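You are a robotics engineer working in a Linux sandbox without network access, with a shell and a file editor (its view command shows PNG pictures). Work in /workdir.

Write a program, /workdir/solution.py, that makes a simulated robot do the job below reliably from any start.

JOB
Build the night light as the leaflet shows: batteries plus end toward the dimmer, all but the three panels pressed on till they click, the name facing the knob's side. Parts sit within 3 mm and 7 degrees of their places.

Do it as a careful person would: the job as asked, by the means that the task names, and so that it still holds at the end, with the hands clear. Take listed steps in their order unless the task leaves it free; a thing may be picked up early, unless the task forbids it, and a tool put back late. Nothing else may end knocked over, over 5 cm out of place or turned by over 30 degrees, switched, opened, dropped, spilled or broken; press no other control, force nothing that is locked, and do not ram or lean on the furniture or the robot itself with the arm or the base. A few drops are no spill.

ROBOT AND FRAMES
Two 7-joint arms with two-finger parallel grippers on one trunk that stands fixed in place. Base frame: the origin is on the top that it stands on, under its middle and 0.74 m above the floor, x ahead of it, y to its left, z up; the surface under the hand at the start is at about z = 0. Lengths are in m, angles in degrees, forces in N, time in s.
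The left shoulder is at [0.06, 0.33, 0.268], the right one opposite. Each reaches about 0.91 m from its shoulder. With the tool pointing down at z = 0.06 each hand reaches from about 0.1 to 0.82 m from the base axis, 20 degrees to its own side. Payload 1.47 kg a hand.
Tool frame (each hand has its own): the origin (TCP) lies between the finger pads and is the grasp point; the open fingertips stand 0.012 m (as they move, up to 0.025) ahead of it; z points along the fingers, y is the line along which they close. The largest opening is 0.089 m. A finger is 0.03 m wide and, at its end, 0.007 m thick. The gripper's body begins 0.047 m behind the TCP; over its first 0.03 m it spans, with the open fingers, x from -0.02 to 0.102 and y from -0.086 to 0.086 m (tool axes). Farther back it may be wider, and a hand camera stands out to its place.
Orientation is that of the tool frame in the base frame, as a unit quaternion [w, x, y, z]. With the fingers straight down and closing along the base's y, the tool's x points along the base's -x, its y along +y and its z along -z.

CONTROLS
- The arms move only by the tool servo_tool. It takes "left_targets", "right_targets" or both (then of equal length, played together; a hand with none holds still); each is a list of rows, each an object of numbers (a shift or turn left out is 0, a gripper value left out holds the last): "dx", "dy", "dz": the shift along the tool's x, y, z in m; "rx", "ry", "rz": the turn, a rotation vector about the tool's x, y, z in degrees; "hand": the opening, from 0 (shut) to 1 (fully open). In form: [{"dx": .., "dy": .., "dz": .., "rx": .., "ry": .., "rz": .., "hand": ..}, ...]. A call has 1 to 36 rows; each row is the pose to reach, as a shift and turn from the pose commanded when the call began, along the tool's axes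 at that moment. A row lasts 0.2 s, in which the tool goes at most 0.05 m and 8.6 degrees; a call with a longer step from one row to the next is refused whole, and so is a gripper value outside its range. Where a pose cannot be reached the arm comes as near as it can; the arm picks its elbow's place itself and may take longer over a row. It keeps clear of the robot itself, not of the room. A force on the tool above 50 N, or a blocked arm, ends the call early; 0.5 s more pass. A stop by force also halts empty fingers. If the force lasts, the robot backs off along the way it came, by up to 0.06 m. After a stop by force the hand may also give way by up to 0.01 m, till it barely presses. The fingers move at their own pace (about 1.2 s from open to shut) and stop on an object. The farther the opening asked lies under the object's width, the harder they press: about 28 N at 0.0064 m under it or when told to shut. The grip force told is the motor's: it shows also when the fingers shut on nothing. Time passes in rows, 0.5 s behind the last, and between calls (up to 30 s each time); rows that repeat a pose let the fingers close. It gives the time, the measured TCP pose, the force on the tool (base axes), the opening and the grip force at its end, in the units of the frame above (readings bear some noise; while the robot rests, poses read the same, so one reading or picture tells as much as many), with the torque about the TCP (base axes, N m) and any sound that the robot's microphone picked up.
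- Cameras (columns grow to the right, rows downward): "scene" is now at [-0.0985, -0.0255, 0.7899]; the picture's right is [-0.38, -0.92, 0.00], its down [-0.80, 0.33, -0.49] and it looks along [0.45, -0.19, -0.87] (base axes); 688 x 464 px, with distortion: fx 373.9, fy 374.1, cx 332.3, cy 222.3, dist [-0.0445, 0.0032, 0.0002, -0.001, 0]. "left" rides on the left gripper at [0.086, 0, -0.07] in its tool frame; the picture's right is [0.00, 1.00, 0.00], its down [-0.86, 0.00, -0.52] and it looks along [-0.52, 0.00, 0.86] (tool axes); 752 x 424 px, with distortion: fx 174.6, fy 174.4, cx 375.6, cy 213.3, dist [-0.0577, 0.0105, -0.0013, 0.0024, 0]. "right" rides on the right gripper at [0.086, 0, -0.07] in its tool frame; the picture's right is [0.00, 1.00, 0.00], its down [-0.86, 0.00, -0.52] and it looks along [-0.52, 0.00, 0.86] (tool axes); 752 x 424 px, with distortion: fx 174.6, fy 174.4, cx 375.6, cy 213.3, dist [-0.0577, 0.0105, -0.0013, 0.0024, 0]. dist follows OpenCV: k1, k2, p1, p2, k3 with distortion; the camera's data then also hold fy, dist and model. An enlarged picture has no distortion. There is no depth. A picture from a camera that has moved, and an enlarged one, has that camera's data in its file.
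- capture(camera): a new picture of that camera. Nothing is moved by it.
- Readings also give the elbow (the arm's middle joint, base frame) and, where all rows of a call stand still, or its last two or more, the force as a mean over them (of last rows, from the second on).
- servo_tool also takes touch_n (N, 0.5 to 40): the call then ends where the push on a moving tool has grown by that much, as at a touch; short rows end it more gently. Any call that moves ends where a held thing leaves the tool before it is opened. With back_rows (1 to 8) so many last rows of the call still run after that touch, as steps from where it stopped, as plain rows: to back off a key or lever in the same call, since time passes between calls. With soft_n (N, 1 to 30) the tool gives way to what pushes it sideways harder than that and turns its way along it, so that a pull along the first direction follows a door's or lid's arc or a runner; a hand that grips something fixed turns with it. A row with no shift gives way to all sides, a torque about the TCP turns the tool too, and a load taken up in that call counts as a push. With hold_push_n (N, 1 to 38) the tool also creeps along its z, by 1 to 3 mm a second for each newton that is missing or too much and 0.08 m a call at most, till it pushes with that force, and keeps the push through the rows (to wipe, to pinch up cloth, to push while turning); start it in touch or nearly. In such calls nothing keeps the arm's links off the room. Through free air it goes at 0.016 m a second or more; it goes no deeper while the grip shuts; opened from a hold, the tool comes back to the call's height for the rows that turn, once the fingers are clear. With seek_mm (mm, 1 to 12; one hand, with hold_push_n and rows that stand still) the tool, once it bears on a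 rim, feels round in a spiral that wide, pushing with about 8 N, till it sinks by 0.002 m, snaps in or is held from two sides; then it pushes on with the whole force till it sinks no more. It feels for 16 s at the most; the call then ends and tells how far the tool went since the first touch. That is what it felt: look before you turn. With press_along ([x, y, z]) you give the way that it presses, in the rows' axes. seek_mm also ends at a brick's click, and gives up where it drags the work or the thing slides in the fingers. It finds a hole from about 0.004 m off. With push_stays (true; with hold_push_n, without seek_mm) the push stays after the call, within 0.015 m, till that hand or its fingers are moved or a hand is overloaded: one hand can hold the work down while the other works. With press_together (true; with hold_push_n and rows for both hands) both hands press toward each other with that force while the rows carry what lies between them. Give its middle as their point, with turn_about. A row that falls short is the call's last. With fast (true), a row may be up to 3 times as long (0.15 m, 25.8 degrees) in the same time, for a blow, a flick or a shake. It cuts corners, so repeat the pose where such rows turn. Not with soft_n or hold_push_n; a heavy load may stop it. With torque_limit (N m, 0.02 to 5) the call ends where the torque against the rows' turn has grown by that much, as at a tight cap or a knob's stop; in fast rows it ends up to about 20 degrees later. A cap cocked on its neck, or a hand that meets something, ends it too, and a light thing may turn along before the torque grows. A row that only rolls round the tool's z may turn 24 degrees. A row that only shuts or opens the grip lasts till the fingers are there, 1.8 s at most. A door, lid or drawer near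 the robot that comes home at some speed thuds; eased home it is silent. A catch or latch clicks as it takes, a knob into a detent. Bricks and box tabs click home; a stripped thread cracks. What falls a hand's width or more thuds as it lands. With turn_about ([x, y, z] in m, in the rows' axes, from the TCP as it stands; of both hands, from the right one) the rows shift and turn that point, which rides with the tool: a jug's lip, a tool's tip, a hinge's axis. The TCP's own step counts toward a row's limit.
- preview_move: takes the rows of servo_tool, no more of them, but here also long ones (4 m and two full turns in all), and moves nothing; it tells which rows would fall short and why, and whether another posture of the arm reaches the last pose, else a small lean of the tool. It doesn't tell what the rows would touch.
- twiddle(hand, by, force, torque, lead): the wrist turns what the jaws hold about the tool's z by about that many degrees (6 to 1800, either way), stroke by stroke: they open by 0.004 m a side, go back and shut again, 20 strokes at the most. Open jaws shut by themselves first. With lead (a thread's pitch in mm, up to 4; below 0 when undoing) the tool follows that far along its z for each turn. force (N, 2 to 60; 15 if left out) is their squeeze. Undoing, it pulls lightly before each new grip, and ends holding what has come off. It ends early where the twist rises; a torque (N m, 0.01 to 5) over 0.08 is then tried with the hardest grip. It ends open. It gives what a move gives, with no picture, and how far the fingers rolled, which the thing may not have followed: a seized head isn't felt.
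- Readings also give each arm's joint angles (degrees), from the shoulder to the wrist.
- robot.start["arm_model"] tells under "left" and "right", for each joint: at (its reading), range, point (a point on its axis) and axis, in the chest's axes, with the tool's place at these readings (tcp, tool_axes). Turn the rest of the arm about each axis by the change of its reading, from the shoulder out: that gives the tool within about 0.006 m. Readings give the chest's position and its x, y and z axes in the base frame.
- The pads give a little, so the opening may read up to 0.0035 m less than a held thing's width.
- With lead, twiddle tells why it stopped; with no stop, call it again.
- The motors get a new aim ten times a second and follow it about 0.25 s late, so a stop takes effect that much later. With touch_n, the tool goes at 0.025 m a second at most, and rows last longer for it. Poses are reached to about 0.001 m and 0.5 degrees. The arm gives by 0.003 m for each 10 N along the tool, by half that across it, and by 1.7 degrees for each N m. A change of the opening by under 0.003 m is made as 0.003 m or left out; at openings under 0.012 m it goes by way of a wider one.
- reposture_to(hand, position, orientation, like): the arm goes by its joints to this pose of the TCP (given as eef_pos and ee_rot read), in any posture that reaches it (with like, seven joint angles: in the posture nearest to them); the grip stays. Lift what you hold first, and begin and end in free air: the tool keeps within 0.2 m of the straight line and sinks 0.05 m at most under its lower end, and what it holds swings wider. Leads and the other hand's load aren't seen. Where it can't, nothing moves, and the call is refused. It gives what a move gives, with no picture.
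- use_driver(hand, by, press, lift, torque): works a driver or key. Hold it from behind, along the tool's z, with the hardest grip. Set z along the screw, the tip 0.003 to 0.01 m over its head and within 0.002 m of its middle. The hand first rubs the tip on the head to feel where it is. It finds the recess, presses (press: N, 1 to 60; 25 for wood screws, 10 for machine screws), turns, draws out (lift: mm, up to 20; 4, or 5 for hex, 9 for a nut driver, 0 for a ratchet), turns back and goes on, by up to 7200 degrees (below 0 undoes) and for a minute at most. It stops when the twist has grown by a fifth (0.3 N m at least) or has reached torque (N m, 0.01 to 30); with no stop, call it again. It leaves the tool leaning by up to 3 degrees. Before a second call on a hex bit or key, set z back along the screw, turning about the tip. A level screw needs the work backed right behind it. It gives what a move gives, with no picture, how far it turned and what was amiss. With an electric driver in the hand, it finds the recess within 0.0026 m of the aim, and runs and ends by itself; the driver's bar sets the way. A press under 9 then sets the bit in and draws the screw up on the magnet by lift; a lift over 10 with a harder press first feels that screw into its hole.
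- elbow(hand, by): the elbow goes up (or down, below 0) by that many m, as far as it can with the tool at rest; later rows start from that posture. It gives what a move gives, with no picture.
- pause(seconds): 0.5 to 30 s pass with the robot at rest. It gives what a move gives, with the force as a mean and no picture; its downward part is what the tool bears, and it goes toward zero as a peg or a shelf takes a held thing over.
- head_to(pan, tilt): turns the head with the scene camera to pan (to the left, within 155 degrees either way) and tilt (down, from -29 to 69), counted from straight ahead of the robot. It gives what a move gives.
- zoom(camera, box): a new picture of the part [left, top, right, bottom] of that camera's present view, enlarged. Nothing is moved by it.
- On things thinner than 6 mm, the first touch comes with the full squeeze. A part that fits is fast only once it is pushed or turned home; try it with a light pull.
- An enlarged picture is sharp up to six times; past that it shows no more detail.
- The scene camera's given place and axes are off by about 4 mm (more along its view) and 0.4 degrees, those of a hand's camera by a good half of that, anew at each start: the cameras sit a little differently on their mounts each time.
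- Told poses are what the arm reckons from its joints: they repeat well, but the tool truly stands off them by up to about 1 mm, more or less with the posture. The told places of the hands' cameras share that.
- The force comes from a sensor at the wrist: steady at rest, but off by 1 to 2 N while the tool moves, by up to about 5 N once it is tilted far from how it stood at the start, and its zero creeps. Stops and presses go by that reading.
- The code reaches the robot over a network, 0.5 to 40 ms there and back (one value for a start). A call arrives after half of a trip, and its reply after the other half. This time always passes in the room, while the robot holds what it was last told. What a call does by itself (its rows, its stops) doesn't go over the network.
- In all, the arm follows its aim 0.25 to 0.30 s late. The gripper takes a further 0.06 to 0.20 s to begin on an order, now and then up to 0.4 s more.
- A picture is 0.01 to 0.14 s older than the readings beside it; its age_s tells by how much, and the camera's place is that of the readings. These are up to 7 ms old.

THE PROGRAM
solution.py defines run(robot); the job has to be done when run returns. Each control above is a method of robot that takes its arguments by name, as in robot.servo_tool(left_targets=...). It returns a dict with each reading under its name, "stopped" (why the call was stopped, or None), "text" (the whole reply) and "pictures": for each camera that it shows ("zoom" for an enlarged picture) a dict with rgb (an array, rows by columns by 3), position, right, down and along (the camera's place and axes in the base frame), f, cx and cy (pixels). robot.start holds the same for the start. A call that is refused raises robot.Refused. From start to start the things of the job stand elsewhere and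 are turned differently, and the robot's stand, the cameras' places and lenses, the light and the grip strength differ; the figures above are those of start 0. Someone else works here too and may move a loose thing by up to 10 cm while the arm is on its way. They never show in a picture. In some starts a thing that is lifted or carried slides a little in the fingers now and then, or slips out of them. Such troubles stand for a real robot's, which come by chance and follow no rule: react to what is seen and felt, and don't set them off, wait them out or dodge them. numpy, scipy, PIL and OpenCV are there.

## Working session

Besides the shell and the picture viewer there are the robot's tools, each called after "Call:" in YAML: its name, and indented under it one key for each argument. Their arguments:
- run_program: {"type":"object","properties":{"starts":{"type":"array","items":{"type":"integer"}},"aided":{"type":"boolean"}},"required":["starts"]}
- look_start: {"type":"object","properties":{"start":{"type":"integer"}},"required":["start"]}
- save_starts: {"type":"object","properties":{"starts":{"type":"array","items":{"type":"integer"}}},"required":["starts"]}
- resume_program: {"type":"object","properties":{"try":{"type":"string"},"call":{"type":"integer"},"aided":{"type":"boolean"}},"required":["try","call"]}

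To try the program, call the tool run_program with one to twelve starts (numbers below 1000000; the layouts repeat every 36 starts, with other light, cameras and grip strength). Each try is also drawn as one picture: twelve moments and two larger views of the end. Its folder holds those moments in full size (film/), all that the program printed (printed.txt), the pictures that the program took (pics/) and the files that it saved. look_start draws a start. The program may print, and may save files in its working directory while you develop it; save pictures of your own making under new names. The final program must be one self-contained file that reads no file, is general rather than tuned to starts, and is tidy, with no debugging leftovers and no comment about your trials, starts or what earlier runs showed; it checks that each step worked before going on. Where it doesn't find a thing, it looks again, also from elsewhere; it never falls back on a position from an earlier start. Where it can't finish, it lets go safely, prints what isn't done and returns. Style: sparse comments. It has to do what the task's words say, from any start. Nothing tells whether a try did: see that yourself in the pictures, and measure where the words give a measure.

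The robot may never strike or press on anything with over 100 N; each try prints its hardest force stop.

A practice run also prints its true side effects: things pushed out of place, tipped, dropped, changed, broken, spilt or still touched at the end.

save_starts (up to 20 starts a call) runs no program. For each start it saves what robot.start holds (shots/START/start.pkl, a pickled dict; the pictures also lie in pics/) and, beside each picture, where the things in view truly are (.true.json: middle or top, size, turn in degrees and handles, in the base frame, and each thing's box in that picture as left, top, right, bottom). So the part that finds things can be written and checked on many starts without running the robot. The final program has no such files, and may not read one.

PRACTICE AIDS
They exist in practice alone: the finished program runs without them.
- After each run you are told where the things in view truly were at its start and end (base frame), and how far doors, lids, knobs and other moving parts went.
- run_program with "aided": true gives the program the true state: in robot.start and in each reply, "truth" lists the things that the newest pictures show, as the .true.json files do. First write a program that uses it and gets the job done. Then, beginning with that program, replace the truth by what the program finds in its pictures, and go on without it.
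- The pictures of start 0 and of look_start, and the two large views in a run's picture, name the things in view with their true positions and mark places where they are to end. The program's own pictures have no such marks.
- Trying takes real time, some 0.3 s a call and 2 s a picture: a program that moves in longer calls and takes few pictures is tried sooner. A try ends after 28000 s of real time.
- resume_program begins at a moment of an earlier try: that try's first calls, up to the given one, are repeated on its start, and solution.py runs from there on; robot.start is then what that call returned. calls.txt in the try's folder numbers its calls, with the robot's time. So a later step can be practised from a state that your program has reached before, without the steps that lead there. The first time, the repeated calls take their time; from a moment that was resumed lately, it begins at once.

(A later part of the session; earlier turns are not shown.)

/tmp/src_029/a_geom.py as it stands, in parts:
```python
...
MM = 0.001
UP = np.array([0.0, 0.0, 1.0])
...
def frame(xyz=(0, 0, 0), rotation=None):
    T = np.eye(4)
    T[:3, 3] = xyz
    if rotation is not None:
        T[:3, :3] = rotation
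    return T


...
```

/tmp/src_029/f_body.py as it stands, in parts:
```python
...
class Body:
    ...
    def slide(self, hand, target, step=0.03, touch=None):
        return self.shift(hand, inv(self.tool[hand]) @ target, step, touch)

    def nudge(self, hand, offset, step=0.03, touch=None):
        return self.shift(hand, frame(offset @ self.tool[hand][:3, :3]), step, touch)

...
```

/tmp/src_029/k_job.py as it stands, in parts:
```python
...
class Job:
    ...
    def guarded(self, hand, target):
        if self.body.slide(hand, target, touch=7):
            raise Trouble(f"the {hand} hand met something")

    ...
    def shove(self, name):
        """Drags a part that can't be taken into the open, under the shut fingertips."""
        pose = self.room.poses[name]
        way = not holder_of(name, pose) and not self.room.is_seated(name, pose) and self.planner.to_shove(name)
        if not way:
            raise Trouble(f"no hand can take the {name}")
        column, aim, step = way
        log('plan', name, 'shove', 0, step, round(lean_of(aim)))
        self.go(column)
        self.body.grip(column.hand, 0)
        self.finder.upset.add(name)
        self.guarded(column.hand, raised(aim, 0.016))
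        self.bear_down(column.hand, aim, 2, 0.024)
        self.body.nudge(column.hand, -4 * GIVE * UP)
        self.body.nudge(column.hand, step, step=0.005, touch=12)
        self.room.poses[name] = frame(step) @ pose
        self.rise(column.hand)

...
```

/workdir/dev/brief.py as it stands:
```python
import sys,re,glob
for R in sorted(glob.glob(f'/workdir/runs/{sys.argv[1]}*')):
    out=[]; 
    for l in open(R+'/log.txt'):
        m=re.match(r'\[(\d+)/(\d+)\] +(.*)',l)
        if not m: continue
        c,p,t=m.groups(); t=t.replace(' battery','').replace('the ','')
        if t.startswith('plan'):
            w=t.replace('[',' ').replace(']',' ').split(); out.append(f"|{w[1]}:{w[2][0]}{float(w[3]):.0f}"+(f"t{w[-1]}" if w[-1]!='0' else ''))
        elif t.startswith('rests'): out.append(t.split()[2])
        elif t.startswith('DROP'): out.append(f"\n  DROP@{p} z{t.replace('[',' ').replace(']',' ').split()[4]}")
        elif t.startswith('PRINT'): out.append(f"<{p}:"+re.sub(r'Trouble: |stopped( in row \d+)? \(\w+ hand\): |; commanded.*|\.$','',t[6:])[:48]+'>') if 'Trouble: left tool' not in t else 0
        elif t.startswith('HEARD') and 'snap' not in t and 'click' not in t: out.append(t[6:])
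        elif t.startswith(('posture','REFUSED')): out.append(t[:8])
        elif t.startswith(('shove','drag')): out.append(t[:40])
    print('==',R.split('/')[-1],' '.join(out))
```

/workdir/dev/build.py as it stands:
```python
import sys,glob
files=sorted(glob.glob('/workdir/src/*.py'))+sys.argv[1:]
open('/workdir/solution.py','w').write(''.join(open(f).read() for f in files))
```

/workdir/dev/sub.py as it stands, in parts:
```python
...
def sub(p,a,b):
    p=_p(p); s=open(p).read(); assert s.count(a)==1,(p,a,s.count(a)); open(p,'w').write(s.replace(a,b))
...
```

```bash
cd /workdir && sed -n '103,140p;246,290p' runs/029_start0/log.txt | cut -c1-190; grep -n -A4 "plan knob" runs/029_start8/log.txt | cut -c1-190 | head -30; sed -n '186,194p' runs/029_start0/calls.txt | cut -c1-260
```

```text
[174/23] plan knob right -5.8 [-0.   16.91 28.49] 45
[189/25]    measure knob 0.98 83 [-0.93  1.54  0.7  11.1  -1.38  1.86]
[189/25]   near knob [ 284.7 -106.3   12. ] -151.2 err [ 0.3 -0.2 -0.6] -172.2 tilt 98
[192/25] STOPPED servo_tool stopped in row 1 (right hand): the force on the tool changed by as much as  {}
[192/25] PRINT Trouble: the right hand met something.
[194/25] plan knob left -11.1 [-0.   17.71 -9.91] 55
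[207/27]    measure knob 0.85 77 [-0.52 -1.51 -0.01  1.25  0.77 -0.92]
[207/27]   near knob [ 285.3 -106.3   10.6] -150.4 err [-0.1  0.2 -2.3] -171.4 tilt 98
[211/27]    grip 0.0213
[213/27] set down knob 1 [ 0.32 -0.11  0.01]
[220/27]      down [-0.9 -0.3 14.5] [0.  0.1 0. ] 1
[221/27]      down [ 0.3  0.1 12.1] [ 0.2  0.  -0.3] 1
[222/27]      down [0.2 0.2 9.6] [-0.   0.2  0.1] 1
[223/27]      down [-0.5 -0.5  7.5] [0.3 0.2 0. ] 1
[224/27]      down [-0.3  0.1  5.3] [0.1 0.1 0.1] 1
[225/27]      down [-0.1 -0.1  2.8] [0.1 0.1 0.1] 1
[226/27]      down [-0.2  0.1  0.9] [0.  0.1 0.2] 1
[227/27]      down [-0.2 -0.3  0.1] [0.6 1.3 3. ] 1
[227/27]    rests at 0.1 3.0
[231/27] plan knob right -5.9 [-0.   16.91 28.49] 45
[243/29]    measure knob 0.7 63 [-3.87  7.13  1.95  4.16  3.53  2.47]
[243/29]   near knob [ 320.1 -107.6   17.6] 153.6 err [ 2.8 -0.8  6. ] -155.4 tilt 96
[247/29]    grip 0.0189
[251/30]    load knob 0.70/16 [ 0.01  0.01  0.06  0.02  0.   -0.03]
[251/30]   load knob [ 320.3 -107.6  145.2] 153.7 err [-0.1 -2.2  6.5] -169.3 tilt 95
[255/31]    recognise cover 5 ['1.00/357/z8/t0']
[255/31]   spot cover [ 190.1 -173.5    8. ] -60.3 err [-0.5 -1.9  0. ] -0.3 tilt 0
[255/31]    measure cover 1.0 357 [-0.   -0.04 -0.93  0.02  0.22 -0.06]
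[258/32]    load knob 0.00/0 [0. 0. 0. 0. 0. 0.]
[258/32]   load knob [ 215.  -237.7   76. ] -60.3 err [0.9 6.3 1.5] 106.7 tilt 4
[258/32]    measure cover 0.96 211 [ 0.45 -0.29 -0.68 -0.02  0.02  0.11]
[258/32]   close cover [ 190.1 -174.     8. ] -60.2 err [-0.1 -2.2  0. ] -0.2 tilt 0
[260/32]      down [ 0.2  0.1 15.7] [0.1 0.3 0. ] 1
[261/32]      down [ 0.  -0.  13.8] [ 0.2  0.3 -0.2] 1
[262/32]      down [-0.3 -1.  11.2] [0.  0.2 0. ] 1
[263/32]      down [0.4 0.1 9.1] [0.3 0.3 0.1] 1
[264/32]      down [0.3 0.1 7.1] [ 0.3  0.3 -0.2] 1
[265/32]      down [-1.2 -0.2  4.7] [0.  0.1 0.2] 1
[422/41]   made knob [ 109.5 -243.4   10.5] -139.5 err [-0.  -0.1 -0.5] -0.5 tilt 90
[422/41] plan knob right -24.8 [-0.   16.91 28.49] 45
[433/43]    measure knob 0.72 67 [-0.13  0.33 -0.26  1.59  1.2   0.12]
[433/43]   near knob [ 109.9 -243.7   10.5] -138.3 err [ 0.   0.4 -0.5] 0.7 tilt 90
[436/43] STOPPED servo_tool stopped in row 1 (right hand): the force on the tool changed by as much as  {}
[436/43] PRINT Trouble: the right hand met something.
[438/43] plan knob right -27.3 [ 0.   17.71 26.91] 55
[449/45]    measure knob 1.0 67 [-0.    0.57  0.55  0.05 -1.12  0.27]
[449/45]   near knob [ 109.6 -243.3   10.5] -139.4 err [-0.1 -0.1 -0.5] -0.4 tilt 90
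[452/45] STOPPED servo_tool stopped in row 1 (right hand): the force on the tool changed by as much as  {}
[452/45] PRINT Trouble: the right hand met something.
[468/52]    recognise cover 4 ['0.99/394/z8/t0']
[468/52]   stock cover [ 198.9 -169.3    8. ] -60.4 err [0.2 7.8 0. ] -0.4 tilt 0
[468/52]    recognise knob 5 []
[474/53]    recognise knob 1 []
[478/54]    recognise knob 1 []
[486/55]    recognise knob 1 []
[493/56]    recognise knob 2 []
[499/57]    recognise knob 1 []
[505/58]    recognise knob 0 []
[511/59]    recognise knob 0 []
[518/60]    recognise knob 2 []
[524/61]    recognise knob 0 []
[524/61] PRINT Trouble: the knob is not found.
[537/68]    recognise knob 99 ['1.00/80/z10/t90', '0.93/37/z8/t99', '0.90/43/z11/t100', '0.89/39/z11/t80', '0.89/39/z10/t100']
[537/68]   stock knob [ 113.9 -236.5   10.5] -140.3 err [-7.9 -2.6 -0.5] -1.3 tilt 90
[555/71]    recognise knob 128 ['0.94/116/z10/t90', '0.90/111/z10/t90', '0.89/110/z10/t90', '0.86/107/z10/t90', '0.85/104/z11/t93']
[555/71]   made knob [ 110.1 -244.4   10.5] -140.8 err [-0.   1.1 -0.5] -1.8 tilt 90
[555/71] plan knob right -27.4 [ 0.   17.71 26.91] 55
[561/71] REFUSED reposture_to right [ 68. -47.  -2.  99. -10.  81.   7.] {'left': array([ 83.,  -8.,   5.,  49.,   1., 139.,  -1.]), 'right': array([ 58., -27.,   0.,  74.,  -4., 110.,   2.]
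[572/73]    measure knob 1.0 68 [-0.4   0.45  0.54  0.25  1.7   1.35]
[572/73]   near knob [ 110.1 -243.8   10.5] -139.1 err [-0.1  0.6 -0.5] -0.1 tilt 90
[576/73]    grip 0.0208
[580/74]    load knob 1.00/10 [ 0.01 -0.02  0.08  0.03  0.01  0.01]
[580/74]   load knob [ 111.  -243.4  144.7] -138.9 err [ 0.5 -0.4 -0.3] 1.1 tilt 90
[584/74] REFUSED reposture_to right [130.  19. -86. 136.  -1.  95. 156.] {'left': array([ 83.,  -8.,   5.,  49.,   1., 139.,  -1.]), 'right': array([119., -14., -48., 138.,   4.,  95.,  83.]
[586/74] REFUSED reposture_to right [130.  19. -86. 136.  -1.  95. 156.] {'left': array([ 83.,  -8.,   5.,  49.,   1., 139.,  -1.]), 'right': array([118.,   2., -61., 137.,   1.,  95., 119.]
[590/75]    recognise cover 1 ['0.89/41/z8/t0']
[590/75]   spot cover [ 192.7 -172.8    8. ] -61.6 err [0.1 0.7 0. ] -1.6 tilt 0
[590/75]    measure cover 0.91 42 [ 0.01 -0.05  0.03  0.   -0.    0.05]
[593/76]    load knob 0.81/13 [0.   0.03 0.03 0.01 0.   0.05]
[593/76]   load knob [ 215.  -238.2   75.7] -31.9 err [ 0.1 -0.2  0.2] -11.9 tilt 1
[593/76]    measure cover 0.69 27 [-0.06 -0.15 -0.17 -0.    0.01  0.15]
[593/76]   close cover [ 192.5 -172.8    8. ] -61.4 err [0.1 0.5 0. ] -1.4 tilt 0
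[595/76]      down [-0.2  0.4 16. ] [-0.1  0.2  0. ] 1
76:[127/20] plan knob left 14.3 [ 0.    0.   29.08] 0
77-[133/21]    recognise knob 2 ['0.91/30/z0/t0', '0.85/28/z0/t0']
78-[133/21]   spot knob [291.7 199.    0. ] 5.8 err [-0.3  0.1 -0.5] -20.2 tilt 0
79-[137/22]    measure knob 0.93 63 [ 0.13  0.04  0.03 -0.01  0.02  0.  ]
80-[137/22]   near knob [291.8 199.1   0. ] 5.8 err [-0.2  0.1 -0.5] -20.2 tilt 0
--
89:[165/26] plan knob left -9.7 [-0.   16.91 28.49] 45
90-[178/28]    measure knob 0.61 57 [ 0.37  0.08 -0.16  1.28 -0.65  0.59]
91-[178/28]   near knob [369.6  82.7  10.5] 137.9 err [-0.2 -0.2 -0.5] -0.1 tilt 90
92-[181/28] STOPPED servo_tool stopped in row 1 (left hand): the force on the tool changed by as much as w {}
93-[181/28] PRINT Trouble: the left hand met something.
94:[183/28] plan knob left -9.5 [-0.   16.91 28.49] 45
95-[191/30]    measure knob 0.62 58 [ 0.17  0.13  0.22  1.49 -0.03  0.78]
96-[191/30]   near knob [369.4  82.8  10.5] 137.9 err [ 0.  -0.1 -0.5] -0.1 tilt 90
97-[195/30]    grip 0.0204
98-[199/31]    load knob 0.57/17 [ 0.01  0.03  0.09 -0.03  0.    0.  ]
186 282.4 s servo_tool
187 286.7 s servo_tool
188 287.7 s pause
189 287.8 s zoom
190 290.3 s servo_tool
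191 291.2 s servo_tool
192 292.1 s servo_tool
193 294.2 s pause
194 295.7 s servo_tool
```

```bash
cd /workdir && cat src/f_body.py src/h_eyes.py
```

```text
# ---------------------------------------------------------------- moving and taking pictures

ROW_KEYS = ("dx", "dy", "dz", "rx", "ry", "rz")
FULL_OPENING = 0.089


class Trouble(Exception):
    """A step did not go as it should."""


def camera_pose(picture):
    axes = np.c_[picture["right"], picture["down"], picture["along"]]
    return frame(picture["position"], Rotation.from_matrix(axes).as_matrix())


class Body:
    """The robot's controls. Every reading is passed on to the room."""

    def __init__(self, robot):
        start = robot.start
        self.robot = robot
        self.room = Room({hand: Arm(start["arm_model"][hand], np.array(start["chest position"])) for hand in HANDS})
        self.tool, self.force, self.clicks, self.at_rest = {}, {}, 0, True
        self.read(start)

    def read(self, reply):
        for hand in HANDS:
            w, *xyz = reply[f"{hand}_ee_rot"]
            self.tool[hand] = frame(reply[f"{hand}_eef_pos"], Rotation.from_quat([*xyz, w]).as_matrix())
            self.force[hand] = np.array(reply[f"{hand}_ft_force"])
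            self.room.posture[hand] = np.radians(reply[f"{hand}_joint angles"])
            self.room.opening[hand] = reply[f"{hand}_opening"]

    def call(self, control, **arguments):
        try:
            reply = getattr(self.robot, control)(**arguments)
        except self.robot.Refused as refusal:
            raise Trouble(f"{control} was refused: {refusal}") from None
        heard = str(reply.get("heard", ""))
        self.clicks += "snap" in heard or "click" in heard
        if "left_eef_pos" in reply:
            self.read(reply)
            self.at_rest = control == "pause"
        return reply

    def shift(self, hand, change, step=0.03, touch=None):
        """Moves the tool straight by change, given in its own frame. True if a touch ended the move."""
        total = untwist(change)
        total[3:] = np.degrees(total[3:])
        count = int(max(np.linalg.norm(total[:3]) / step, np.linalg.norm(total[3:]) / 7) + 1)
        if count > 36:
            half = twist(untwist(change) / 2)
            return self.shift(hand, half, step, touch) or self.shift(hand, inv(half) @ change, step, touch)
        rows = [dict(zip(ROW_KEYS, map(float, total * (i + 1) / count))) for i in range(count)]
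        reply = self.call("servo_tool", **{f"{hand}_targets": rows}, **({"touch_n": touch} if touch else {}))
        if "out of reach" in reply["text"]:
            raise Trouble(f"the {hand} hand fell short")
        if reply["stopped"] and not (touch and "as was asked" in reply["stopped"]):
            raise Trouble(reply["stopped"])
        return bool(reply["stopped"])

    def slide(self, hand, target, step=0.03, touch=None):
        return self.shift(hand, inv(self.tool[hand]) @ target, step, touch)

    def nudge(self, hand, offset, step=0.03, touch=None):
        return self.shift(hand, frame(offset @ self.tool[hand][:3, :3]), step, touch)

    def grip(self, hand, opening):
        if abs(opening - self.room.opening[hand]) > 1.5 * MM:
            self.call("servo_tool", **{f"{hand}_targets": [{"hand": float(min(opening / FULL_OPENING, 1.0))}]})

    def reposture(self, hand, q, halvings=2):
        tool = self.room.arms[hand].tool_at(q)[0]
        x, y, z, w = Rotation.from_matrix(tool[:3, :3]).as_quat().tolist()
        try:
            reply = self.call("reposture_to", hand=hand, position=tool[:3, 3].tolist(),
                              orientation=[w, x, y, z], like=np.degrees(q).tolist())
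        except Trouble:
            if not halvings:
                raise
            self.reposture(hand, (self.room.posture[hand] + q) / 2, halvings - 1)
            return self.reposture(hand, q, halvings - 1)
        if reply["stopped"]:
            raise Trouble(reply["stopped"])
        if self.room.apart(hand, q, self.room.posture[hand]) > 0.08:
            raise Trouble(f"the {hand} arm took another posture")

    def travel(self, hand, goal):
        """Takes the arm to a posture by a free way; one that can't be reached is not planned again."""
        if self.room.apart(hand, goal, self.room.posture[hand]) < 0.004:
            return
        self.room.barred[hand].append(goal)
        way = self.room.way(hand, goal)
        if way is None:
            raise Trouble(f"the {hand} arm has no free way")
        for node in way:
            start = self.room.posture[hand]
            for q in np.linspace(start, node, int(np.max(np.abs(node - start) / (1, 1, 1, 1, 1, 1, 2))) + 2)[1:]:
                self.reposture(hand, q)
        self.room.barred[hand].pop()

    def picture(self, control, **arguments):
        if not self.at_rest:
            self.call("pause", seconds=0.5)
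        return self.call(control, **arguments)["pictures"]


WORK_AREA = (-0.08, 0.64, -0.7, 0.64)


class Eyes:
    """Takes pictures as views, with the robot itself masked out."""

    def __init__(self, body):
        self.body, self.room = body, body.room
        self.lens = body.robot.start["pictures"]
        self.head = camera_pose(self.lens["scene"])
        self.mount = {hand: inv(body.tool[hand]) @ camera_pose(self.lens[hand]) for hand in HANDS}
        self.calibrated = set()

    def pose(self, camera):
        return self.body.tool[camera] @ self.mount[camera] if camera in HANDS else self.head

    def sight(self, hand, tool, points):
        """The share of those points that the hand's camera would see past the hand and its load."""
        camera, load = tool @ self.mount[hand], self.room.load[hand]
        groups = [(hand_solids(self.room.opening[hand]), tool), *([(SOLIDS[load[0]][:1], tool @ load[1])] if load else [])]
        local = apply(inv(camera), points)
        framed = np.all(np.abs(local[:, :2]) < local[:, 2:] * (1.7, 1.1), 1)
        return np.mean(framed & np.isinf(first_hit(camera[:3, 3], unit(points - camera[:3, 3]), groups)[1]))

    def view(self, camera, picture, fingers=False):
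        rgb, focal, centre = picture["rgb"], picture["f"], (picture["cx"], picture["cy"])
        if "dist" in picture:
            lens = np.array([[focal, 0, centre[0]], [0, focal, centre[1]], [0, 0, 1]])
            rgb = cv2.undistort(rgb, lens, np.asarray(picture["dist"], float))
        view = View(rgb.astype(np.float32), self.pose(camera), focal, centre)
        view.rough = camera not in HANDS
        view.clear *= cv2.erode(np.uint8(cv2.blur(rgb.max(2), (3, 3)) > 0), np.ones((7, 7)))
        balls = [MAST_BALLS[:-2]]
        for hand in HANDS:
            standing = self.room.standing(hand, load=False)
            balls.append(standing[:np.sum(self.room.arms[hand].ball_link < 5)] if hand == camera else standing)
        if not fingers:
            view.hide_balls(np.vstack(balls))
        if camera in HANDS and not fingers:
            view.hide_solids(hand_solids(self.room.opening[camera]), self.body.tool[camera])
        return view

    def whole(self, camera):
        picture = self.body.picture("capture", camera=camera)[camera]
        if camera not in HANDS:
            self.head = camera_pose(picture)
        return self.view(camera, picture)

    def zoom_on(self, camera, points, fingers=False):
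        lens = self.lens[camera]
        local = apply(inv(self.pose(camera)), points)
        xy = np.clip(local[:, :2] / np.maximum(local[:, 2:], 1e-3), -2, 2)
        squares, (k1, k2) = dots(xy, xy)[:, None], lens["dist"][:2]
        pixels = xy * (1 + k1 * squares + k2 * squares ** 2) * lens["f"] + (lens["cx"], lens["cy"])
        size = np.array(lens["rgb"].shape[1::-1])
        low, high = np.clip([pixels.min(0), pixels.max(0)], 0, size)
        half = np.maximum((high - low) / 2, size / 12)
        middle = np.clip((low + high) / 2, half, size - half)
        box = np.round([*(middle - half), *(middle + half)]).astype(int).tolist()
        self.last = self.view(camera, self.body.picture("zoom", camera=camera, box=box)["zoom"], fingers)
        return self.last

    def overview(self, pan=0, tilt=66):
        """The work area through the scene camera, in six enlarged parts."""
        self.body.call("head_to", pan=pan, tilt=tilt)
        self.whole("scene")
        xs, ys = np.linspace(*WORK_AREA[:2], 3), np.linspace(*WORK_AREA[2:], 4)
        return [self.zoom_on("scene", list(itertools.product(xs[i:i + 2], ys[j:j + 2], (0.0, 0.06))))
                for i in range(2) for j in range(3)]

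    def calibrate(self, hand):
        """Finds how the hand's camera sits from how it sees the open fingers."""
        opening, tool = self.room.opening[hand], self.body.tool[hand]
        solids = finger_solids(opening)
        reach = opening / 2 + 0.022
        view = self.zoom_on(hand, apply(tool, list(itertools.product((-0.022, 0.022), (-reach, reach), (-0.02, 0.02)))), True)
        fit = fit_pose([view], solids, tool, spread((3, 3, 3), (0.25, 0.25, 0.25)), (6, 4, 2, 1, 0.6))
        if fit.score > 0.6:
            self.mount[hand] = inv(fit.pose) @ view.pose
            self.calibrated.add(hand)
        return fit
```

```bash
cd /workdir && cat dev/sub.py && cat > /tmp/e6.py <<'EOF'
from sub import *
sub('k_job', '''        pose = self.room.poses[name]
        for back in (0.012 + 0.035 * abs((pose @ grasp.pose)[2, 1]), 0.003, 0.0):
            self.guarded(hand, pose @ grasp.pose @ frame((0, 0, -back)))
''', '''        pose = self.room.poses[name]
        for back in (0.012 + 0.035 * abs((pose @ grasp.pose)[2, 1]), 0.003):
            self.guarded(hand, pose @ grasp.pose @ frame((0, 0, -back)))
        # The corner of a slanted finger may just reach the table.
        if self.body.slide(hand, pose @ grasp.pose, touch=7):
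            self.body.nudge(hand, 1.5 * MM * UP)
''')
EOF
cd dev && PYTHONPATH=. python3 /tmp/e6.py && cd .. && grep -n "slanted finger" -A3 src/k_job.py
```

```text
import glob
def _p(p): return '/workdir/'+p if '/' in p else glob.glob(f'/workdir/src/{p}*.py')[0]
def sub(p,a,b):
    p=_p(p); s=open(p).read(); assert s.count(a)==1,(p,a,s.count(a)); open(p,'w').write(s.replace(a,b))
def between(p,a,b,new):
    p=_p(p); s=open(p).read(); i=s.index(a); j=s.index(b,i+1) if b else len(s); open(p,'w').write(s[:i]+new+s[j:])
210:        # The corner of a slanted finger may just reach the table.
211-        if self.body.slide(hand, pose @ grasp.pose, touch=7):
212-            self.body.nudge(hand, 1.5 * MM * UP)
213-        self.body.grip(hand, 0)
```

```bash
cd /workdir && cat > exp/quiet.py <<'EOF'
_print = lambda *a, _p=_print, **k: _p(*a, **k) if k or not str(a[0]).startswith('Trouble') else None
EOF
python3 dev/build.py exp/dbg.py exp/quiet.py && df -h . | tail -1 && du -sh runs
```

```text
/dev/vda        252G  6.7G   75G   9% /
5.1G	runs
```

Call:
run_program:
  starts: [3,10,12,22,26,6,32]
  aided: true

```text
start 3: the program ran to its end; ended at 1666 s after 1475 calls; force stops 0; side effects: none; picture: runs/030_start3/film.png
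truly, at the start (base frame, m): night light base middle [0.295, -0.064, 0.026], turned 166.0 degrees; yellow moon panel middle [0.491, -0.199, 0.046], turned -43.0 degrees; blue name panel middle [0.56, -0.265, 0.06], turned -43.0 degrees; pink star panel middle [0.436, -0.148, 0.046], turned -43.0 degrees; battery middle [0.118, 0.037, 0.013], turned -54.0 degrees; battery middle [0.159, 0.067, 0.013], turned -54.0 degrees; white light strip middle [0.146, -0.242, 0.007], turned -86.0 degrees; wooden cover middle [0.328, -0.31, 0.018], turned 29.0 degrees; dimmer knob middle [0.087, 0.132, 0.009], turned 6.0 degrees; leaflet middle [0.482, 0.027, 0.133], turned -47.0 degrees; battery board middle [0.138, 0.051, 0.005], turned -54.0 degrees; panel stand middle [0.505, -0.213, 0.009], turned -43.0 degrees
truly, at the end (base frame, m): night light base middle [0.296, -0.064, 0.026], turned 166.0 degrees; yellow moon panel middle [0.355, -0.092, 0.073], turned 166.0 degrees; blue name panel middle [-0.13, 0.281, 0.002], turned 103.0 degrees; pink star panel middle [0.23, -0.06, 0.073], turned 166.0 degrees; white light strip middle [0.292, -0.077, 0.024], turned 166.0 degrees; wooden cover middle [0.296, -0.064, 0.026], turned 166.0 degrees; dimmer knob middle [0.232, -0.037, 0.053], turned -8.0 degrees
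Not done: name.

start 10: the program ran to its end; ended at 716 s after 565 calls; force stops 0; side effects: none; picture: runs/030_start10/film.png
truly, at the start (base frame, m): night light base middle [0.204, -0.263, 0.026], turned -102.0 degrees; yellow moon panel middle [0.346, -0.493, 0.046], turned -95.0 degrees; blue name panel middle [0.338, -0.587, 0.06], turned -95.0 degrees; pink star panel middle [0.353, -0.418, 0.046], turned -95.0 degrees; battery middle [0.252, -0.095, 0.013], turned -72.0 degrees; battery middle [0.3, -0.079, 0.013], turned -72.0 degrees; white light strip middle [0.368, -0.263, 0.007], turned 99.0 degrees; wooden cover middle [0.16, -0.487, 0.018], turned -41.0 degrees; dimmer knob middle [0.276, 0.01, 0.009], turned 57.0 degrees; panel stand middle [0.345, -0.513, 0.009], turned -95.0 degrees; battery board middle [0.275, -0.088, 0.005], turned -72.0 degrees; leaflet middle [0.609, -0.299, 0.133], turned -98.0 degrees
truly, at the end (base frame, m): night light base middle [0.204, -0.265, 0.026], turned -102.0 degrees; yellow moon panel middle [0.23, -0.205, 0.073], turned -102.0 degrees; blue name panel middle [0.216, -0.267, 0.087], turned -102.0 degrees; pink star panel middle [0.203, -0.33, 0.073], turned -102.0 degrees; battery middle [0.205, -0.204, 0.024], turned -102.0 degrees; battery middle [0.192, -0.264, 0.024], turned -102.0 degrees; white light strip middle [0.216, -0.267, 0.024], turned 78.0 degrees; wooden cover middle [0.204, -0.265, 0.026], turned -102.0 degrees; dimmer knob middle [0.179, -0.329, 0.053], turned 109.0 degrees
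The night light is built.

start 12: the program ran to its end; ended at 649 s after 545 calls; force stops 0; side effects: none; picture: runs/030_start12/film.png
truly, at the start (base frame, m): night light base middle [0.124, -0.172, 0.026], turned -88.0 degrees; yellow moon panel middle [0.311, -0.351, 0.046], turned -109.0 degrees; blue name panel middle [0.28, -0.441, 0.06], turned -109.0 degrees; pink star panel middle [0.336, -0.281, 0.046], turned -109.0 degrees; battery middle [0.226, 0.019, 0.013], turned -91.0 degrees; battery middle [0.276, 0.018, 0.013], turned -91.0 degrees; white light strip middle [0.431, 0.153, 0.007], turned 72.0 degrees; wooden cover middle [0.303, -0.143, 0.018], turned -169.0 degrees; dimmer knob middle [0.148, 0.145, 0.009], turned 163.0 degrees; leaflet middle [0.591, -0.218, 0.133], turned -90.0 degrees; panel stand middle [0.305, -0.37, 0.009], turned -109.0 degrees; battery board middle [0.25, 0.018, 0.005], turned -91.0 degrees
truly, at the end (base frame, m): night light base middle [0.124, -0.17, 0.026], turned -88.0 degrees; yellow moon panel middle [0.135, -0.107, 0.073], turned -88.0 degrees; blue name panel middle [0.137, -0.17, 0.087], turned -89.0 degrees; pink star panel middle [0.138, -0.234, 0.073], turned -88.0 degrees; battery middle [0.113, -0.173, 0.024], turned -88.0 degrees; battery middle [0.111, -0.111, 0.024], turned -88.0 degrees; white light strip middle [0.137, -0.17, 0.024], turned -88.0 degrees; wooden cover middle [0.124, -0.17, 0.026], turned -88.0 degrees; dimmer knob middle [0.115, -0.239, 0.053], turned -164.0 degrees
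The night light is built.

start 22: the program ran to its end; ended at 662 s after 554 calls; force stops 0; side effects: none; picture: runs/030_start22/film.png
truly, at the start (base frame, m): night light base middle [0.257, -0.136, 0.026], turned 125.0 degrees; yellow moon panel middle [0.411, -0.255, 0.046], turned -95.0 degrees; blue name panel middle [0.403, -0.349, 0.06], turned -95.0 degrees; pink star panel middle [0.417, -0.18, 0.046], turned -95.0 degrees; battery middle [0.197, 0.038, 0.013], turned -60.0 degrees; battery middle [0.24, 0.063, 0.013], turned -60.0 degrees; white light strip middle [0.36, 0.069, 0.007], turned -68.0 degrees; wooden cover middle [0.213, -0.415, 0.018], turned 39.0 degrees; dimmer knob middle [0.258, 0.266, 0.009], turned -65.0 degrees; panel stand middle [0.409, -0.274, 0.009], turned -95.0 degrees; leaflet middle [0.599, -0.142, 0.133], turned -97.0 degrees; battery board middle [0.217, 0.05, 0.005], turned -60.0 degrees
truly, at the end (base frame, m): night light base middle [0.258, -0.137, 0.026], turned 124.0 degrees; yellow moon panel middle [0.283, -0.197, 0.073], turned 124.0 degrees; blue name panel middle [0.247, -0.145, 0.087], turned 124.0 degrees; pink star panel middle [0.211, -0.092, 0.073], turned 125.0 degrees; battery middle [0.265, -0.129, 0.024], turned 125.0 degrees; battery middle [0.301, -0.18, 0.024], turned 125.0 degrees; white light strip middle [0.247, -0.144, 0.024], turned -56.0 degrees; wooden cover middle [0.258, -0.137, 0.026], turned 124.0 degrees; dimmer knob middle [0.228, -0.075, 0.053], turned -130.0 degrees
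The night light is built.

start 26: the program ran to its end; ended at 1473 s after 1271 calls; force stops 0; side effects: none; picture: runs/030_start26/film.png
truly, at the start (base frame, m): night light base middle [0.347, 0.063, 0.026], turned 45.0 degrees; yellow moon panel middle [0.391, -0.219, 0.046], turned -111.0 degrees; blue name panel middle [0.358, -0.308, 0.06], turned -111.0 degrees; pink star panel middle [0.418, -0.149, 0.046], turned -111.0 degrees; battery middle [0.341, 0.228, 0.013], turned -96.0 degrees; battery middle [0.39, 0.222, 0.013], turned -96.0 degrees; white light strip middle [0.275, 0.353, 0.007], turned 164.0 degrees; wooden cover middle [0.173, -0.114, 0.018], turned -104.0 degrees; dimmer knob middle [0.154, 0.142, 0.009], turned -88.0 degrees; leaflet middle [0.605, 0.077, 0.133], turned -87.0 degrees; battery board middle [0.364, 0.225, 0.005], turned -96.0 degrees; panel stand middle [0.384, -0.237, 0.009], turned -111.0 degrees
truly, at the end (base frame, m): night light base middle [0.347, 0.063, 0.026], turned 45.0 degrees; yellow moon panel middle [0.293, 0.026, 0.073], turned 45.0 degrees; blue name panel middle [0.338, 0.072, 0.087], turned 45.0 degrees; pink star panel middle [0.383, 0.117, 0.073], turned -135.0 degrees; battery middle [0.356, 0.057, 0.024], turned 45.0 degrees; battery middle [0.312, 0.013, 0.024], turned 45.0 degrees; white light strip middle [0.338, 0.072, 0.024], turned 45.0 degrees; wooden cover middle [0.347, 0.063, 0.026], turned 45.0 degrees; dimmer knob middle [0.403, 0.103, 0.053], turned -133.0 degrees
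The night light is built.

start 6: the program ran to its end; ended at 764 s after 693 calls; force stops 0; side effects: none; picture: runs/030_start6/film.png
truly, at the start (base frame, m): night light base middle [0.393, -0.121, 0.026], turned -82.0 degrees; yellow moon panel middle [0.406, -0.432, 0.046], turned -80.0 degrees; blue name panel middle [0.423, -0.526, 0.06], turned -80.0 degrees; pink star panel middle [0.394, -0.358, 0.046], turned -80.0 degrees; battery middle [0.242, -0.079, 0.013], turned -98.0 degrees; battery middle [0.292, -0.086, 0.013], turned -98.0 degrees; white light strip middle [0.276, -0.232, 0.007], turned 67.0 degrees; wooden cover middle [0.217, -0.429, 0.018], turned 104.0 degrees; dimmer knob middle [0.29, 0.074, 0.009], turned 152.0 degrees; panel stand middle [0.41, -0.452, 0.009], turned -80.0 degrees; leaflet middle [0.596, -0.106, 0.133], turned -90.0 degrees; battery board middle [0.266, -0.082, 0.005], turned -98.0 degrees; pillar candle middle [0.65, -0.75, 0.055], turned -83.0 degrees
truly, at the end (base frame, m): night light base middle [0.393, -0.121, 0.026], turned -82.0 degrees; yellow moon panel middle [0.396, -0.055, 0.073], turned -82.0 degrees; blue name panel middle [0.405, -0.119, 0.087], turned -82.0 degrees; pink star panel middle [0.415, -0.183, 0.073], turned -82.0 degrees; battery middle [0.382, -0.125, 0.024], turned -81.0 degrees; battery middle [0.373, -0.063, 0.024], turned -82.0 degrees; white light strip middle [0.405, -0.119, 0.024], turned 98.0 degrees; wooden cover middle [0.393, -0.121, 0.026], turned -82.0 degrees; dimmer knob middle [0.392, -0.19, 0.053], turned -168.0 degrees
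The night light is built.

start 32: the program ran to its end; ended at 627 s after 536 calls; force stops 0; side effects: none; picture: runs/030_start32/film.png
truly, at the start (base frame, m): night light base middle [0.426, 0.262, 0.026], turned -107.0 degrees; yellow moon panel middle [0.426, -0.232, 0.046], turned -103.0 degrees; blue name panel middle [0.405, -0.325, 0.06], turned -103.0 degrees; pink star panel middle [0.443, -0.159, 0.046], turned -103.0 degrees; battery middle [0.234, 0.085, 0.013], turned -98.0 degrees; battery middle [0.283, 0.078, 0.013], turned -98.0 degrees; white light strip middle [0.402, 0.053, 0.007], turned 41.0 degrees; wooden cover middle [0.194, -0.095, 0.018], turned 65.0 degrees; dimmer knob middle [0.266, 0.167, 0.009], turned 83.0 degrees; leaflet middle [0.634, 0.017, 0.133], turned -87.0 degrees; panel stand middle [0.422, -0.252, 0.009], turned -103.0 degrees; battery board middle [0.258, 0.082, 0.005], turned -98.0 degrees
truly, at the end (base frame, m): night light base middle [0.424, 0.262, 0.026], turned -107.0 degrees; yellow moon panel middle [0.455, 0.32, 0.073], turned -107.0 degrees; blue name panel middle [0.436, 0.259, 0.087], turned -107.0 degrees; pink star panel middle [0.418, 0.197, 0.073], turned -107.0 degrees; battery middle [0.413, 0.264, 0.025], turned -107.0 degrees; battery middle [0.431, 0.323, 0.024], turned -107.0 degrees; white light strip middle [0.437, 0.259, 0.024], turned 73.0 degrees; wooden cover middle [0.424, 0.262, 0.026], turned -107.0 degrees; dimmer knob middle [0.394, 0.2, 0.053], turned -116.0 degrees
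The night light is built.
```

```bash
cd /workdir; python3 dev/brief.py 030 | fold -w 3000
```

```text
== 030_start10 |first:l16 5.3 0.0 |second:l17 7.3 1.0 |strip:l19 0.7 -0.3 |cover:r14t15 4.5 |cover:r10t15 -0.2 -0.2 |knob:r9t30 REFUSED  0.2 0.5 -1.7 |star:l12t30 16.7 -0.1 |moon:r16 0.2 -0.1 |name:r13 6.2 0.1 <71:The night light is built>
== 030_start12 |first:l19 10.9 10.8 10.6 10.7 7.4 0.1 |second:l16 4.7 -0.1 |strip:l16 0.9 0.0 |cover:r3t15 -0.0 0.1 |knob:r8t30 0.1 0.4 -1.6 |star:r12t15 -0.0 0.1 |moon:r19 0.3 -0.1 |name:r14 6.3 0.4 <67:The night light is built>
== 030_start22 |first:r19 5.6 1.5 |second:r19 5.6 0.5 |strip:r20 1.5 0.6 |cover:r10t15 -1.7 0.5 |knob:r14 0.8 0.5 -0.3 |star:l19 0.3 0.2 |moon:r20 6.1 10.9 11.4 -0.2 |name:r20 6.8 0.1 <76:The night light is built>
== 030_start26 |first:l18 6.5 -0.3 |second:l19 5.1 -0.2 |strip:l14 1.0 -0.1 |cover:l19 <32:held thing left tool> |cover:l18 REFUSED  0.2 0.0 |knob:r14 0.1 0.3 -0.2 |star:l19 <50:held thing left tool> |star:l-15t55 -0.2 11.5 11.9 11.8 11.8 11.9 11.6 11.9 11.9 11.8 11.9 11.9 <58:star has not gone in> -0.1 11.7 12.1 12.1 11.8 11.8 11.9 12.1 11.8 12.2 11.8 11.7 11.8 11.6 12.0 12.1 11.9 12.0 12.0 11.8 12.2 11.9 12.2 12.2 11.9 12.1 12.0 12.1 12.0 11.9 12.2 12.1 12.0 12.3 <61:star has not gone in> thud, thud <61:held thing left tool> |star:r-12t45 2.3 11.6 11.7 11.9 11.7 12.0 11.6 11.6 <79:held thing left tool> |star:r-29t70 0.0 |star:r-4t45 thud <90:held thing left tool> |star:l-7t90 thud <99:held thing left tool> |star:r-5t45 0.3 11.9 12.3 0.1 |moon:l19 17.7 0.2 |name:r19 0.2 0.1 <126:The night light is built>
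== 030_start3 |first:r19 5.1 -0.8 |second:r4t12 4.9 <21:left arm took another posture> 0.6 |strip:r1t15 0.5 -0.5 |cover:l19 1.0 -0.1 |knob:r14 0.1 0.7 -1.4 |star:r19 0.2 11.4 11.6 0.3 |moon:r19 0.6 -0.2 |name:r19 thud <61:held thing left tool> |name:l-12t55 1.3 11.9 12.0 12.0 12.0 11.8 12.0 12.0 11.9 11.9 11.9 12.0 <69:name has not gone in> -0.2 12.1 12.2 12.2 12.1 12.1 12.4 12.2 12.2 11.9 12.2 12.1 12.1 12.0 12.2 11.9 12.2 12.1 12.1 11.8 12.0 12.0 12.0 11.9 12.1 12.3 12.3 12.1 11.8 12.2 12.1 12.2 12.4 12.0 <72:name has not gone in> thud, thud <80:held thing left tool> <83:name is not where it seemed to be> <98:name is not found> <113:name is not found> <127:name is not found> <140:name is not found> <152:name is not found> <164:name is not found> <176:name is not found> <187:name is not found> <197:name is not found> <206:name is not found> <215:name is not found> <224:name is not found> <232:name is not found> <239:name is not found> <246:name is not found> <246:Not done: name>
== 030_start32 |first:l18 4.8 0.2 |second:l20 5.7 0.8 |strip:l19 1.0 0.4 |cover:l20 1.3 0.4 |knob:l14 0.3 6.0 0.6 -0.3 |star:l19 0.0 0.0 |moon:l19 0.2 13.7 2.8 |name:r14t15 6.0 0.3 <67:The night light is built>
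== 030_start6 |first:l19 5.4 0.4 |second:l20 5.9 0.6 |strip:l19 1.2 0.5 |cover:r13t15 1.3 1.0 |knob:l14 0.3 0.6 0.0 |star:r19 0.4 -0.1 |moon:r19 0.1 0.1 |name:r16 <60:held thing left tool> |name:l13t15 3.0 13.5 13.3 13.7 13.6 13.2 13.5 13.5 13.6 13.4 13.6 13.4 <68:name has not gone in> 10.1 11.5 11.1 11.1 11.2 11.1 11.1 11.3 -0.1 <75:The night light is built>
```

```bash
cd /workdir && grep -v "  down \|rests at\|recognise" runs/030_start26/log.txt | awk '/plan star/{f=1} /plan moon/{f=0} f' | cut -c1-170
```

```text
[361/48] plan star left 18.9 [ 0.    0.   75.65] 0
[370/49]   spot star [ 417.6 -149.3    5. ] -111.5 err [ 0.4 -0.3  0. ] -0.5 tilt 0
[374/50]    measure star 0.92 185 [ 0.18 -0.31 -0.74 -0.05  0.04  0.66]
[374/50]    measure star 0.93 187 [-0.01  0.03 -0.72 -0.03  0.05  0.02]
[374/50]   near star [ 417.3 -149.3    5. ] -110.8 err [ 0.6 -0.6  0. ] 0.2 tilt 0
[378/50]    grip 0.004
[380/50] STOPPED servo_tool stopped in row 4 (left hand): the held thing left the tool; the commanded p {'left': array([ 0.42, -0.15,  0.21])}
[380/50] PRINT Trouble: stopped in row 4 (left hand): the held thing left the tool; the commanded pose is now the measured one.
[394/53]   made star [ 400.6 -141.    20.7] 81.0 err [-0.8  1.7 -0.1] 180.0 tilt 103
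[394/53] plan star left -15.2 [  0.   -25.64  46.04] 55
[404/55]    measure star 0.87 166 [-0.1  -3.57 -0.71 -2.76  0.48  0.65]
[404/55]   near star [ 400.5 -140.9   24.4] 80.4 err [-0.4  1.3  1.6] 179.4 tilt 103
[408/55]    grip 0.0276
[412/56]    load star 0.56/44 [ 0.   -0.01  0.1  -0.16  0.01  0.27]
[412/56]   load star [ 400.6 -141.1  159.9] 80.0 err [-0.5  1.2  1.2] 179.0 tilt 103
[417/57]   spot cover [345.8  63.3   8. ] 44.9 err [-0.6  1.   0. ] -0.1 tilt 0
[417/57]    measure cover 0.99 295 [ 0.01  0.02 -0.89 -0.02  0.16  0.04]
[420/58]    load star 0.82/32 [-0.    0.06 -0.05 -0.06 -0.    0.03]
[420/58]   load star [381.2 117.7  68.1] 44.8 err [-0.  -1.7  0.1] -178.2 tilt 3
[420/58]    measure cover 1.0 219 [-0.06  0.32 -0.41 -0.07  0.06 -0.03]
[420/58]   close cover [345.5  63.5   8. ] 44.9 err [-0.7  1.4  0. ] -0.1 tilt 0
[512/58] PRINT Trouble: the star has not gone in.
[516/59]    load star 0.82/41 [ 0.01 -0.01  0.15 -0.15  0.01  0.18]
[516/59]   load star [382.9 119.3 134.7] 44.8 err [-0.4 -1.9 -0.3] -178.2 tilt 3
[519/60]   spot cover [345.5  63.1   8. ] 44.9 err [-1.   1.1  0. ] -0.1 tilt 0
[519/60]    measure cover 0.99 295 [ 0.01  0.03 -0.68 -0.04  0.18  0.05]
[522/61]    load star 0.80/32 [ 0.    0.01  0.05 -0.05  0.    0.01]
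[522/61]   load star [381.7 117.9  67.6] 44.8 err [-0.4 -1.2  0.6] -178.2 tilt 2
[522/61]    measure cover 0.99 219 [ 0.55  0.26 -0.32 -0.08  0.09 -0.07]
[522/61]   close cover [345.7  63.7   8. ] 44.9 err [-0.5  1.4  0. ] -0.1 tilt 0
[768/61] PRINT Trouble: the star has not gone in.
[771/61] HEARD thud, thud
[771/61] STOPPED reposture_to stopped (left hand): the held thing left the tool; the commanded pose is no {'left': array([0.43, 0.2 , 0.58])}
[771/61] PRINT Trouble: stopped (left hand): the held thing left the tool; the commanded pose is now the measured one.
[783/68]   stock cover [349.8  63.5   8. ] 44.8 err [ 2.4 -1.6  0. ] -0.2 tilt 0
[794/71]   made star [364.7 330.1   1.7] -153.7 err [ 0.7  1.2 -0.4] 179.3 tilt 85
[804/74]   made star [364.8 330.4   2.7] -153.6 err [ 0.4  1.1 -0.1] 179.4 tilt 85
[804/74] plan star right -12.5 [  0.   -24.86  50.84] 45
[817/76]    measure star 0.96 205 [ 0.24  1.6  -0.64  3.14 -0.12  1.29]
[817/76]   near star [364.3 330.7   1.1] -153.3 err [0.5 0.3 0.5] 179.7 tilt 85
[821/76]    grip 0.0276
[825/77]    load star 0.69/53 [ 0.03 -0.09  0.23  0.16  0.02 -0.03]
[825/77]   load star [364.3 330.1 136.3] -153.0 err [ 0.1 -0.   0.7] 180.0 tilt 85
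[832/78]   spot cover [347.8  62.2   8. ] 44.9 err [-0.  -1.1  0. ] -0.1 tilt 0
[832/78]    measure cover 0.99 328 [ 0.   -0.08 -0.73 -0.14  0.16 -0.06]
[835/79]    load star 0.05/1 [ 0.    0.02 -0.   -0.05  0.    0.02]
[835/79]   load star [384.3 116.7  68. ] -135.2 err [ 0.6 -3.1  3. ] -176.2 tilt 3
[835/79]    measure cover 1.0 296 [ 0.18 -0.03 -0.4  -0.03  0.08 -0.06]
[835/79]   close cover [348.   62.3   8. ] 44.8 err [ 0.2 -1.2  0. ] -0.2 tilt 0
[905/79] STOPPED servo_tool stopped in row 1 (right hand): the held thing left the tool; the commanded  {'right': array([0.37, 0.14, 0.1 ])}
[905/79] PRINT Trouble: stopped in row 1 (right hand): the held thing left the tool; the commanded pose is now the measured one.
[907/79] STOPPED servo_tool stopped in row 1 (right hand): the held thing left the tool; the commanded  {}
[925/82]   made star [479.9 185.9   2. ] 179.5 err [0.5 0.1 0. ] -179.5 tilt 90
[941/85]   made star [480.3 185.6   2. ] 179.4 err [0.1 0.4 0. ] -179.6 tilt 90
[941/85] plan star right -28.9 [  0.   -25.43   0.84] 70
[951/87]    measure star 0.87 138 [ 0.1   0.66  0.15  0.18 -0.18 -0.18]
[951/87]   near star [480.2 185.5   2. ] 179.6 err [0.1 0.5 0. ] -179.4 tilt 90
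[954/87] STOPPED servo_tool stopped in row 1 (right hand): the force on the tool changed by as much as  {}
[956/87]    grip 0.018
[958/87] set down star 0 [ 0.17 -0.08  0.  ]
[974/87] plan star right -4.2 [  0.   -24.86  50.84] 45
[988/89]    measure star 0.96 189 [-0.2   1.52 -0.3   2.12 -0.38 -0.75]
[988/89]   near star [164.8 -79.5   2. ] -119.6 err [-0.5  0.2  0. ] -179.6 tilt 90
[991/89] STOPPED servo_tool stopped in row 1 (right hand): the force on the tool changed by as much as  {}
[993/89]    grip 0.0264
[997/90]    load star 0.94/67 [-0.03  0.18 -0.26 -0.04 -0.02 -0.26]
[997/90]   load star [164.8 -79.5 137.9] -119.5 err [-0.6  0.2  0.6] 179.5 tilt 90
[1000/90] HEARD thud
[1000/90] STOPPED reposture_to stopped (right hand): the held thing left the tool; the commanded pose is n {'right': array([ 0.41, -0.14,  0.26])}
[1000/90] PRINT Trouble: stopped (right hand): the held thing left the tool; the commanded pose is now the measured one.
[1017/93]   made star [ 249.4 -224.5    2. ] -79.5 err [-0.8  0.9  0. ] 0.5 tilt 90
[1031/96]   made star [ 249.  -224.3    2. ] -79.6 err [-1.1  0.6  0. ] 0.4 tilt 90
[1031/96] plan star left -6.9 [  0.   -21.77  29.7 ] 90
[1043/98]    measure star 0.97 200 [ 0.51  0.76 -0.86 -0.2   0.17  0.07]
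[1043/98]   near star [ 248.3 -224.9    2. ] -79.8 err [-0.4 -0.3  0. ] 0.2 tilt 90
[1047/98]    grip 0.0292
[1051/99]    load star 0.64/47 [ 0.03 -0.1   0.28  0.17  0.01 -0.22]
[1051/99]   load star [ 248.7 -224.4  143.1] -79.6 err [0.  0.1 0.1] 0.4 tilt 90
[1051/99] set down star 0 [ 0.17 -0.08  0.  ]
[1053/99] HEARD thud
[1053/99] STOPPED servo_tool stopped in row 1 (left hand): the held thing left the tool; the commanded p {'left': array([ 0.19, -0.09,  0.13])}
[1053/99] PRINT Trouble: stopped in row 1 (left hand): the held thing left the tool; the commanded pose is now the measured one.
[1067/102]   made star [165.3 -74.4   2. ] -125.8 err [ 0.5 -0.1  0. ] 0.2 tilt 90
[1067/102] plan star right -4.6 [  0.   -24.86  50.84] 45
[1080/104]    measure star 0.95 186 [-0.3   1.32  0.22  2.31 -0.27 -0.2 ]
[1080/104]   near star [165.7 -74.3   2. ] -125.5 err [0.  0.1 0. ] 0.5 tilt 90
[1084/104]    grip 0.0268
[1088/105]    load star 0.93/69 [-0.01  0.06 -0.08 -0.04 -0.01 -0.04]
[1088/105]   load star [164.7 -73.8 137.1] -125.6 err [-0.3 -0.2  0.1] 0.4 tilt 90
[1095/106]   spot cover [348.   61.8   8. ] 45.0 err [-0.2 -1.6  0. ] 0.0 tilt 0
[1095/106]    measure cover 0.99 329 [-0.01 -0.08 -0.29 -0.1   0.2  -0.07]
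[1098/107]    load star 0.50/10 [-0.01 -0.04 -0.04  0.06 -0.01  0.01]
[1098/107]   load star [383.9 116.4  68.2] -135.2 err [-0.4 -0.2  1.2] -0.2 tilt 0
[1098/107]    measure cover 1.0 297 [ 0.2   0.38 -0.4   0.01  0.13 -0.09]
[1098/107]   close cover [347.9  62.1   8. ] 44.9 err [ 0.  -1.3  0. ] -0.1 tilt 0
[1145/108]   spot cover [348.   61.3   8. ] 45.0 err [-0.5 -1.9  0. ] -0.0 tilt 0
[1146/109]    confirm star 0.88 76 1.4 0.6
```

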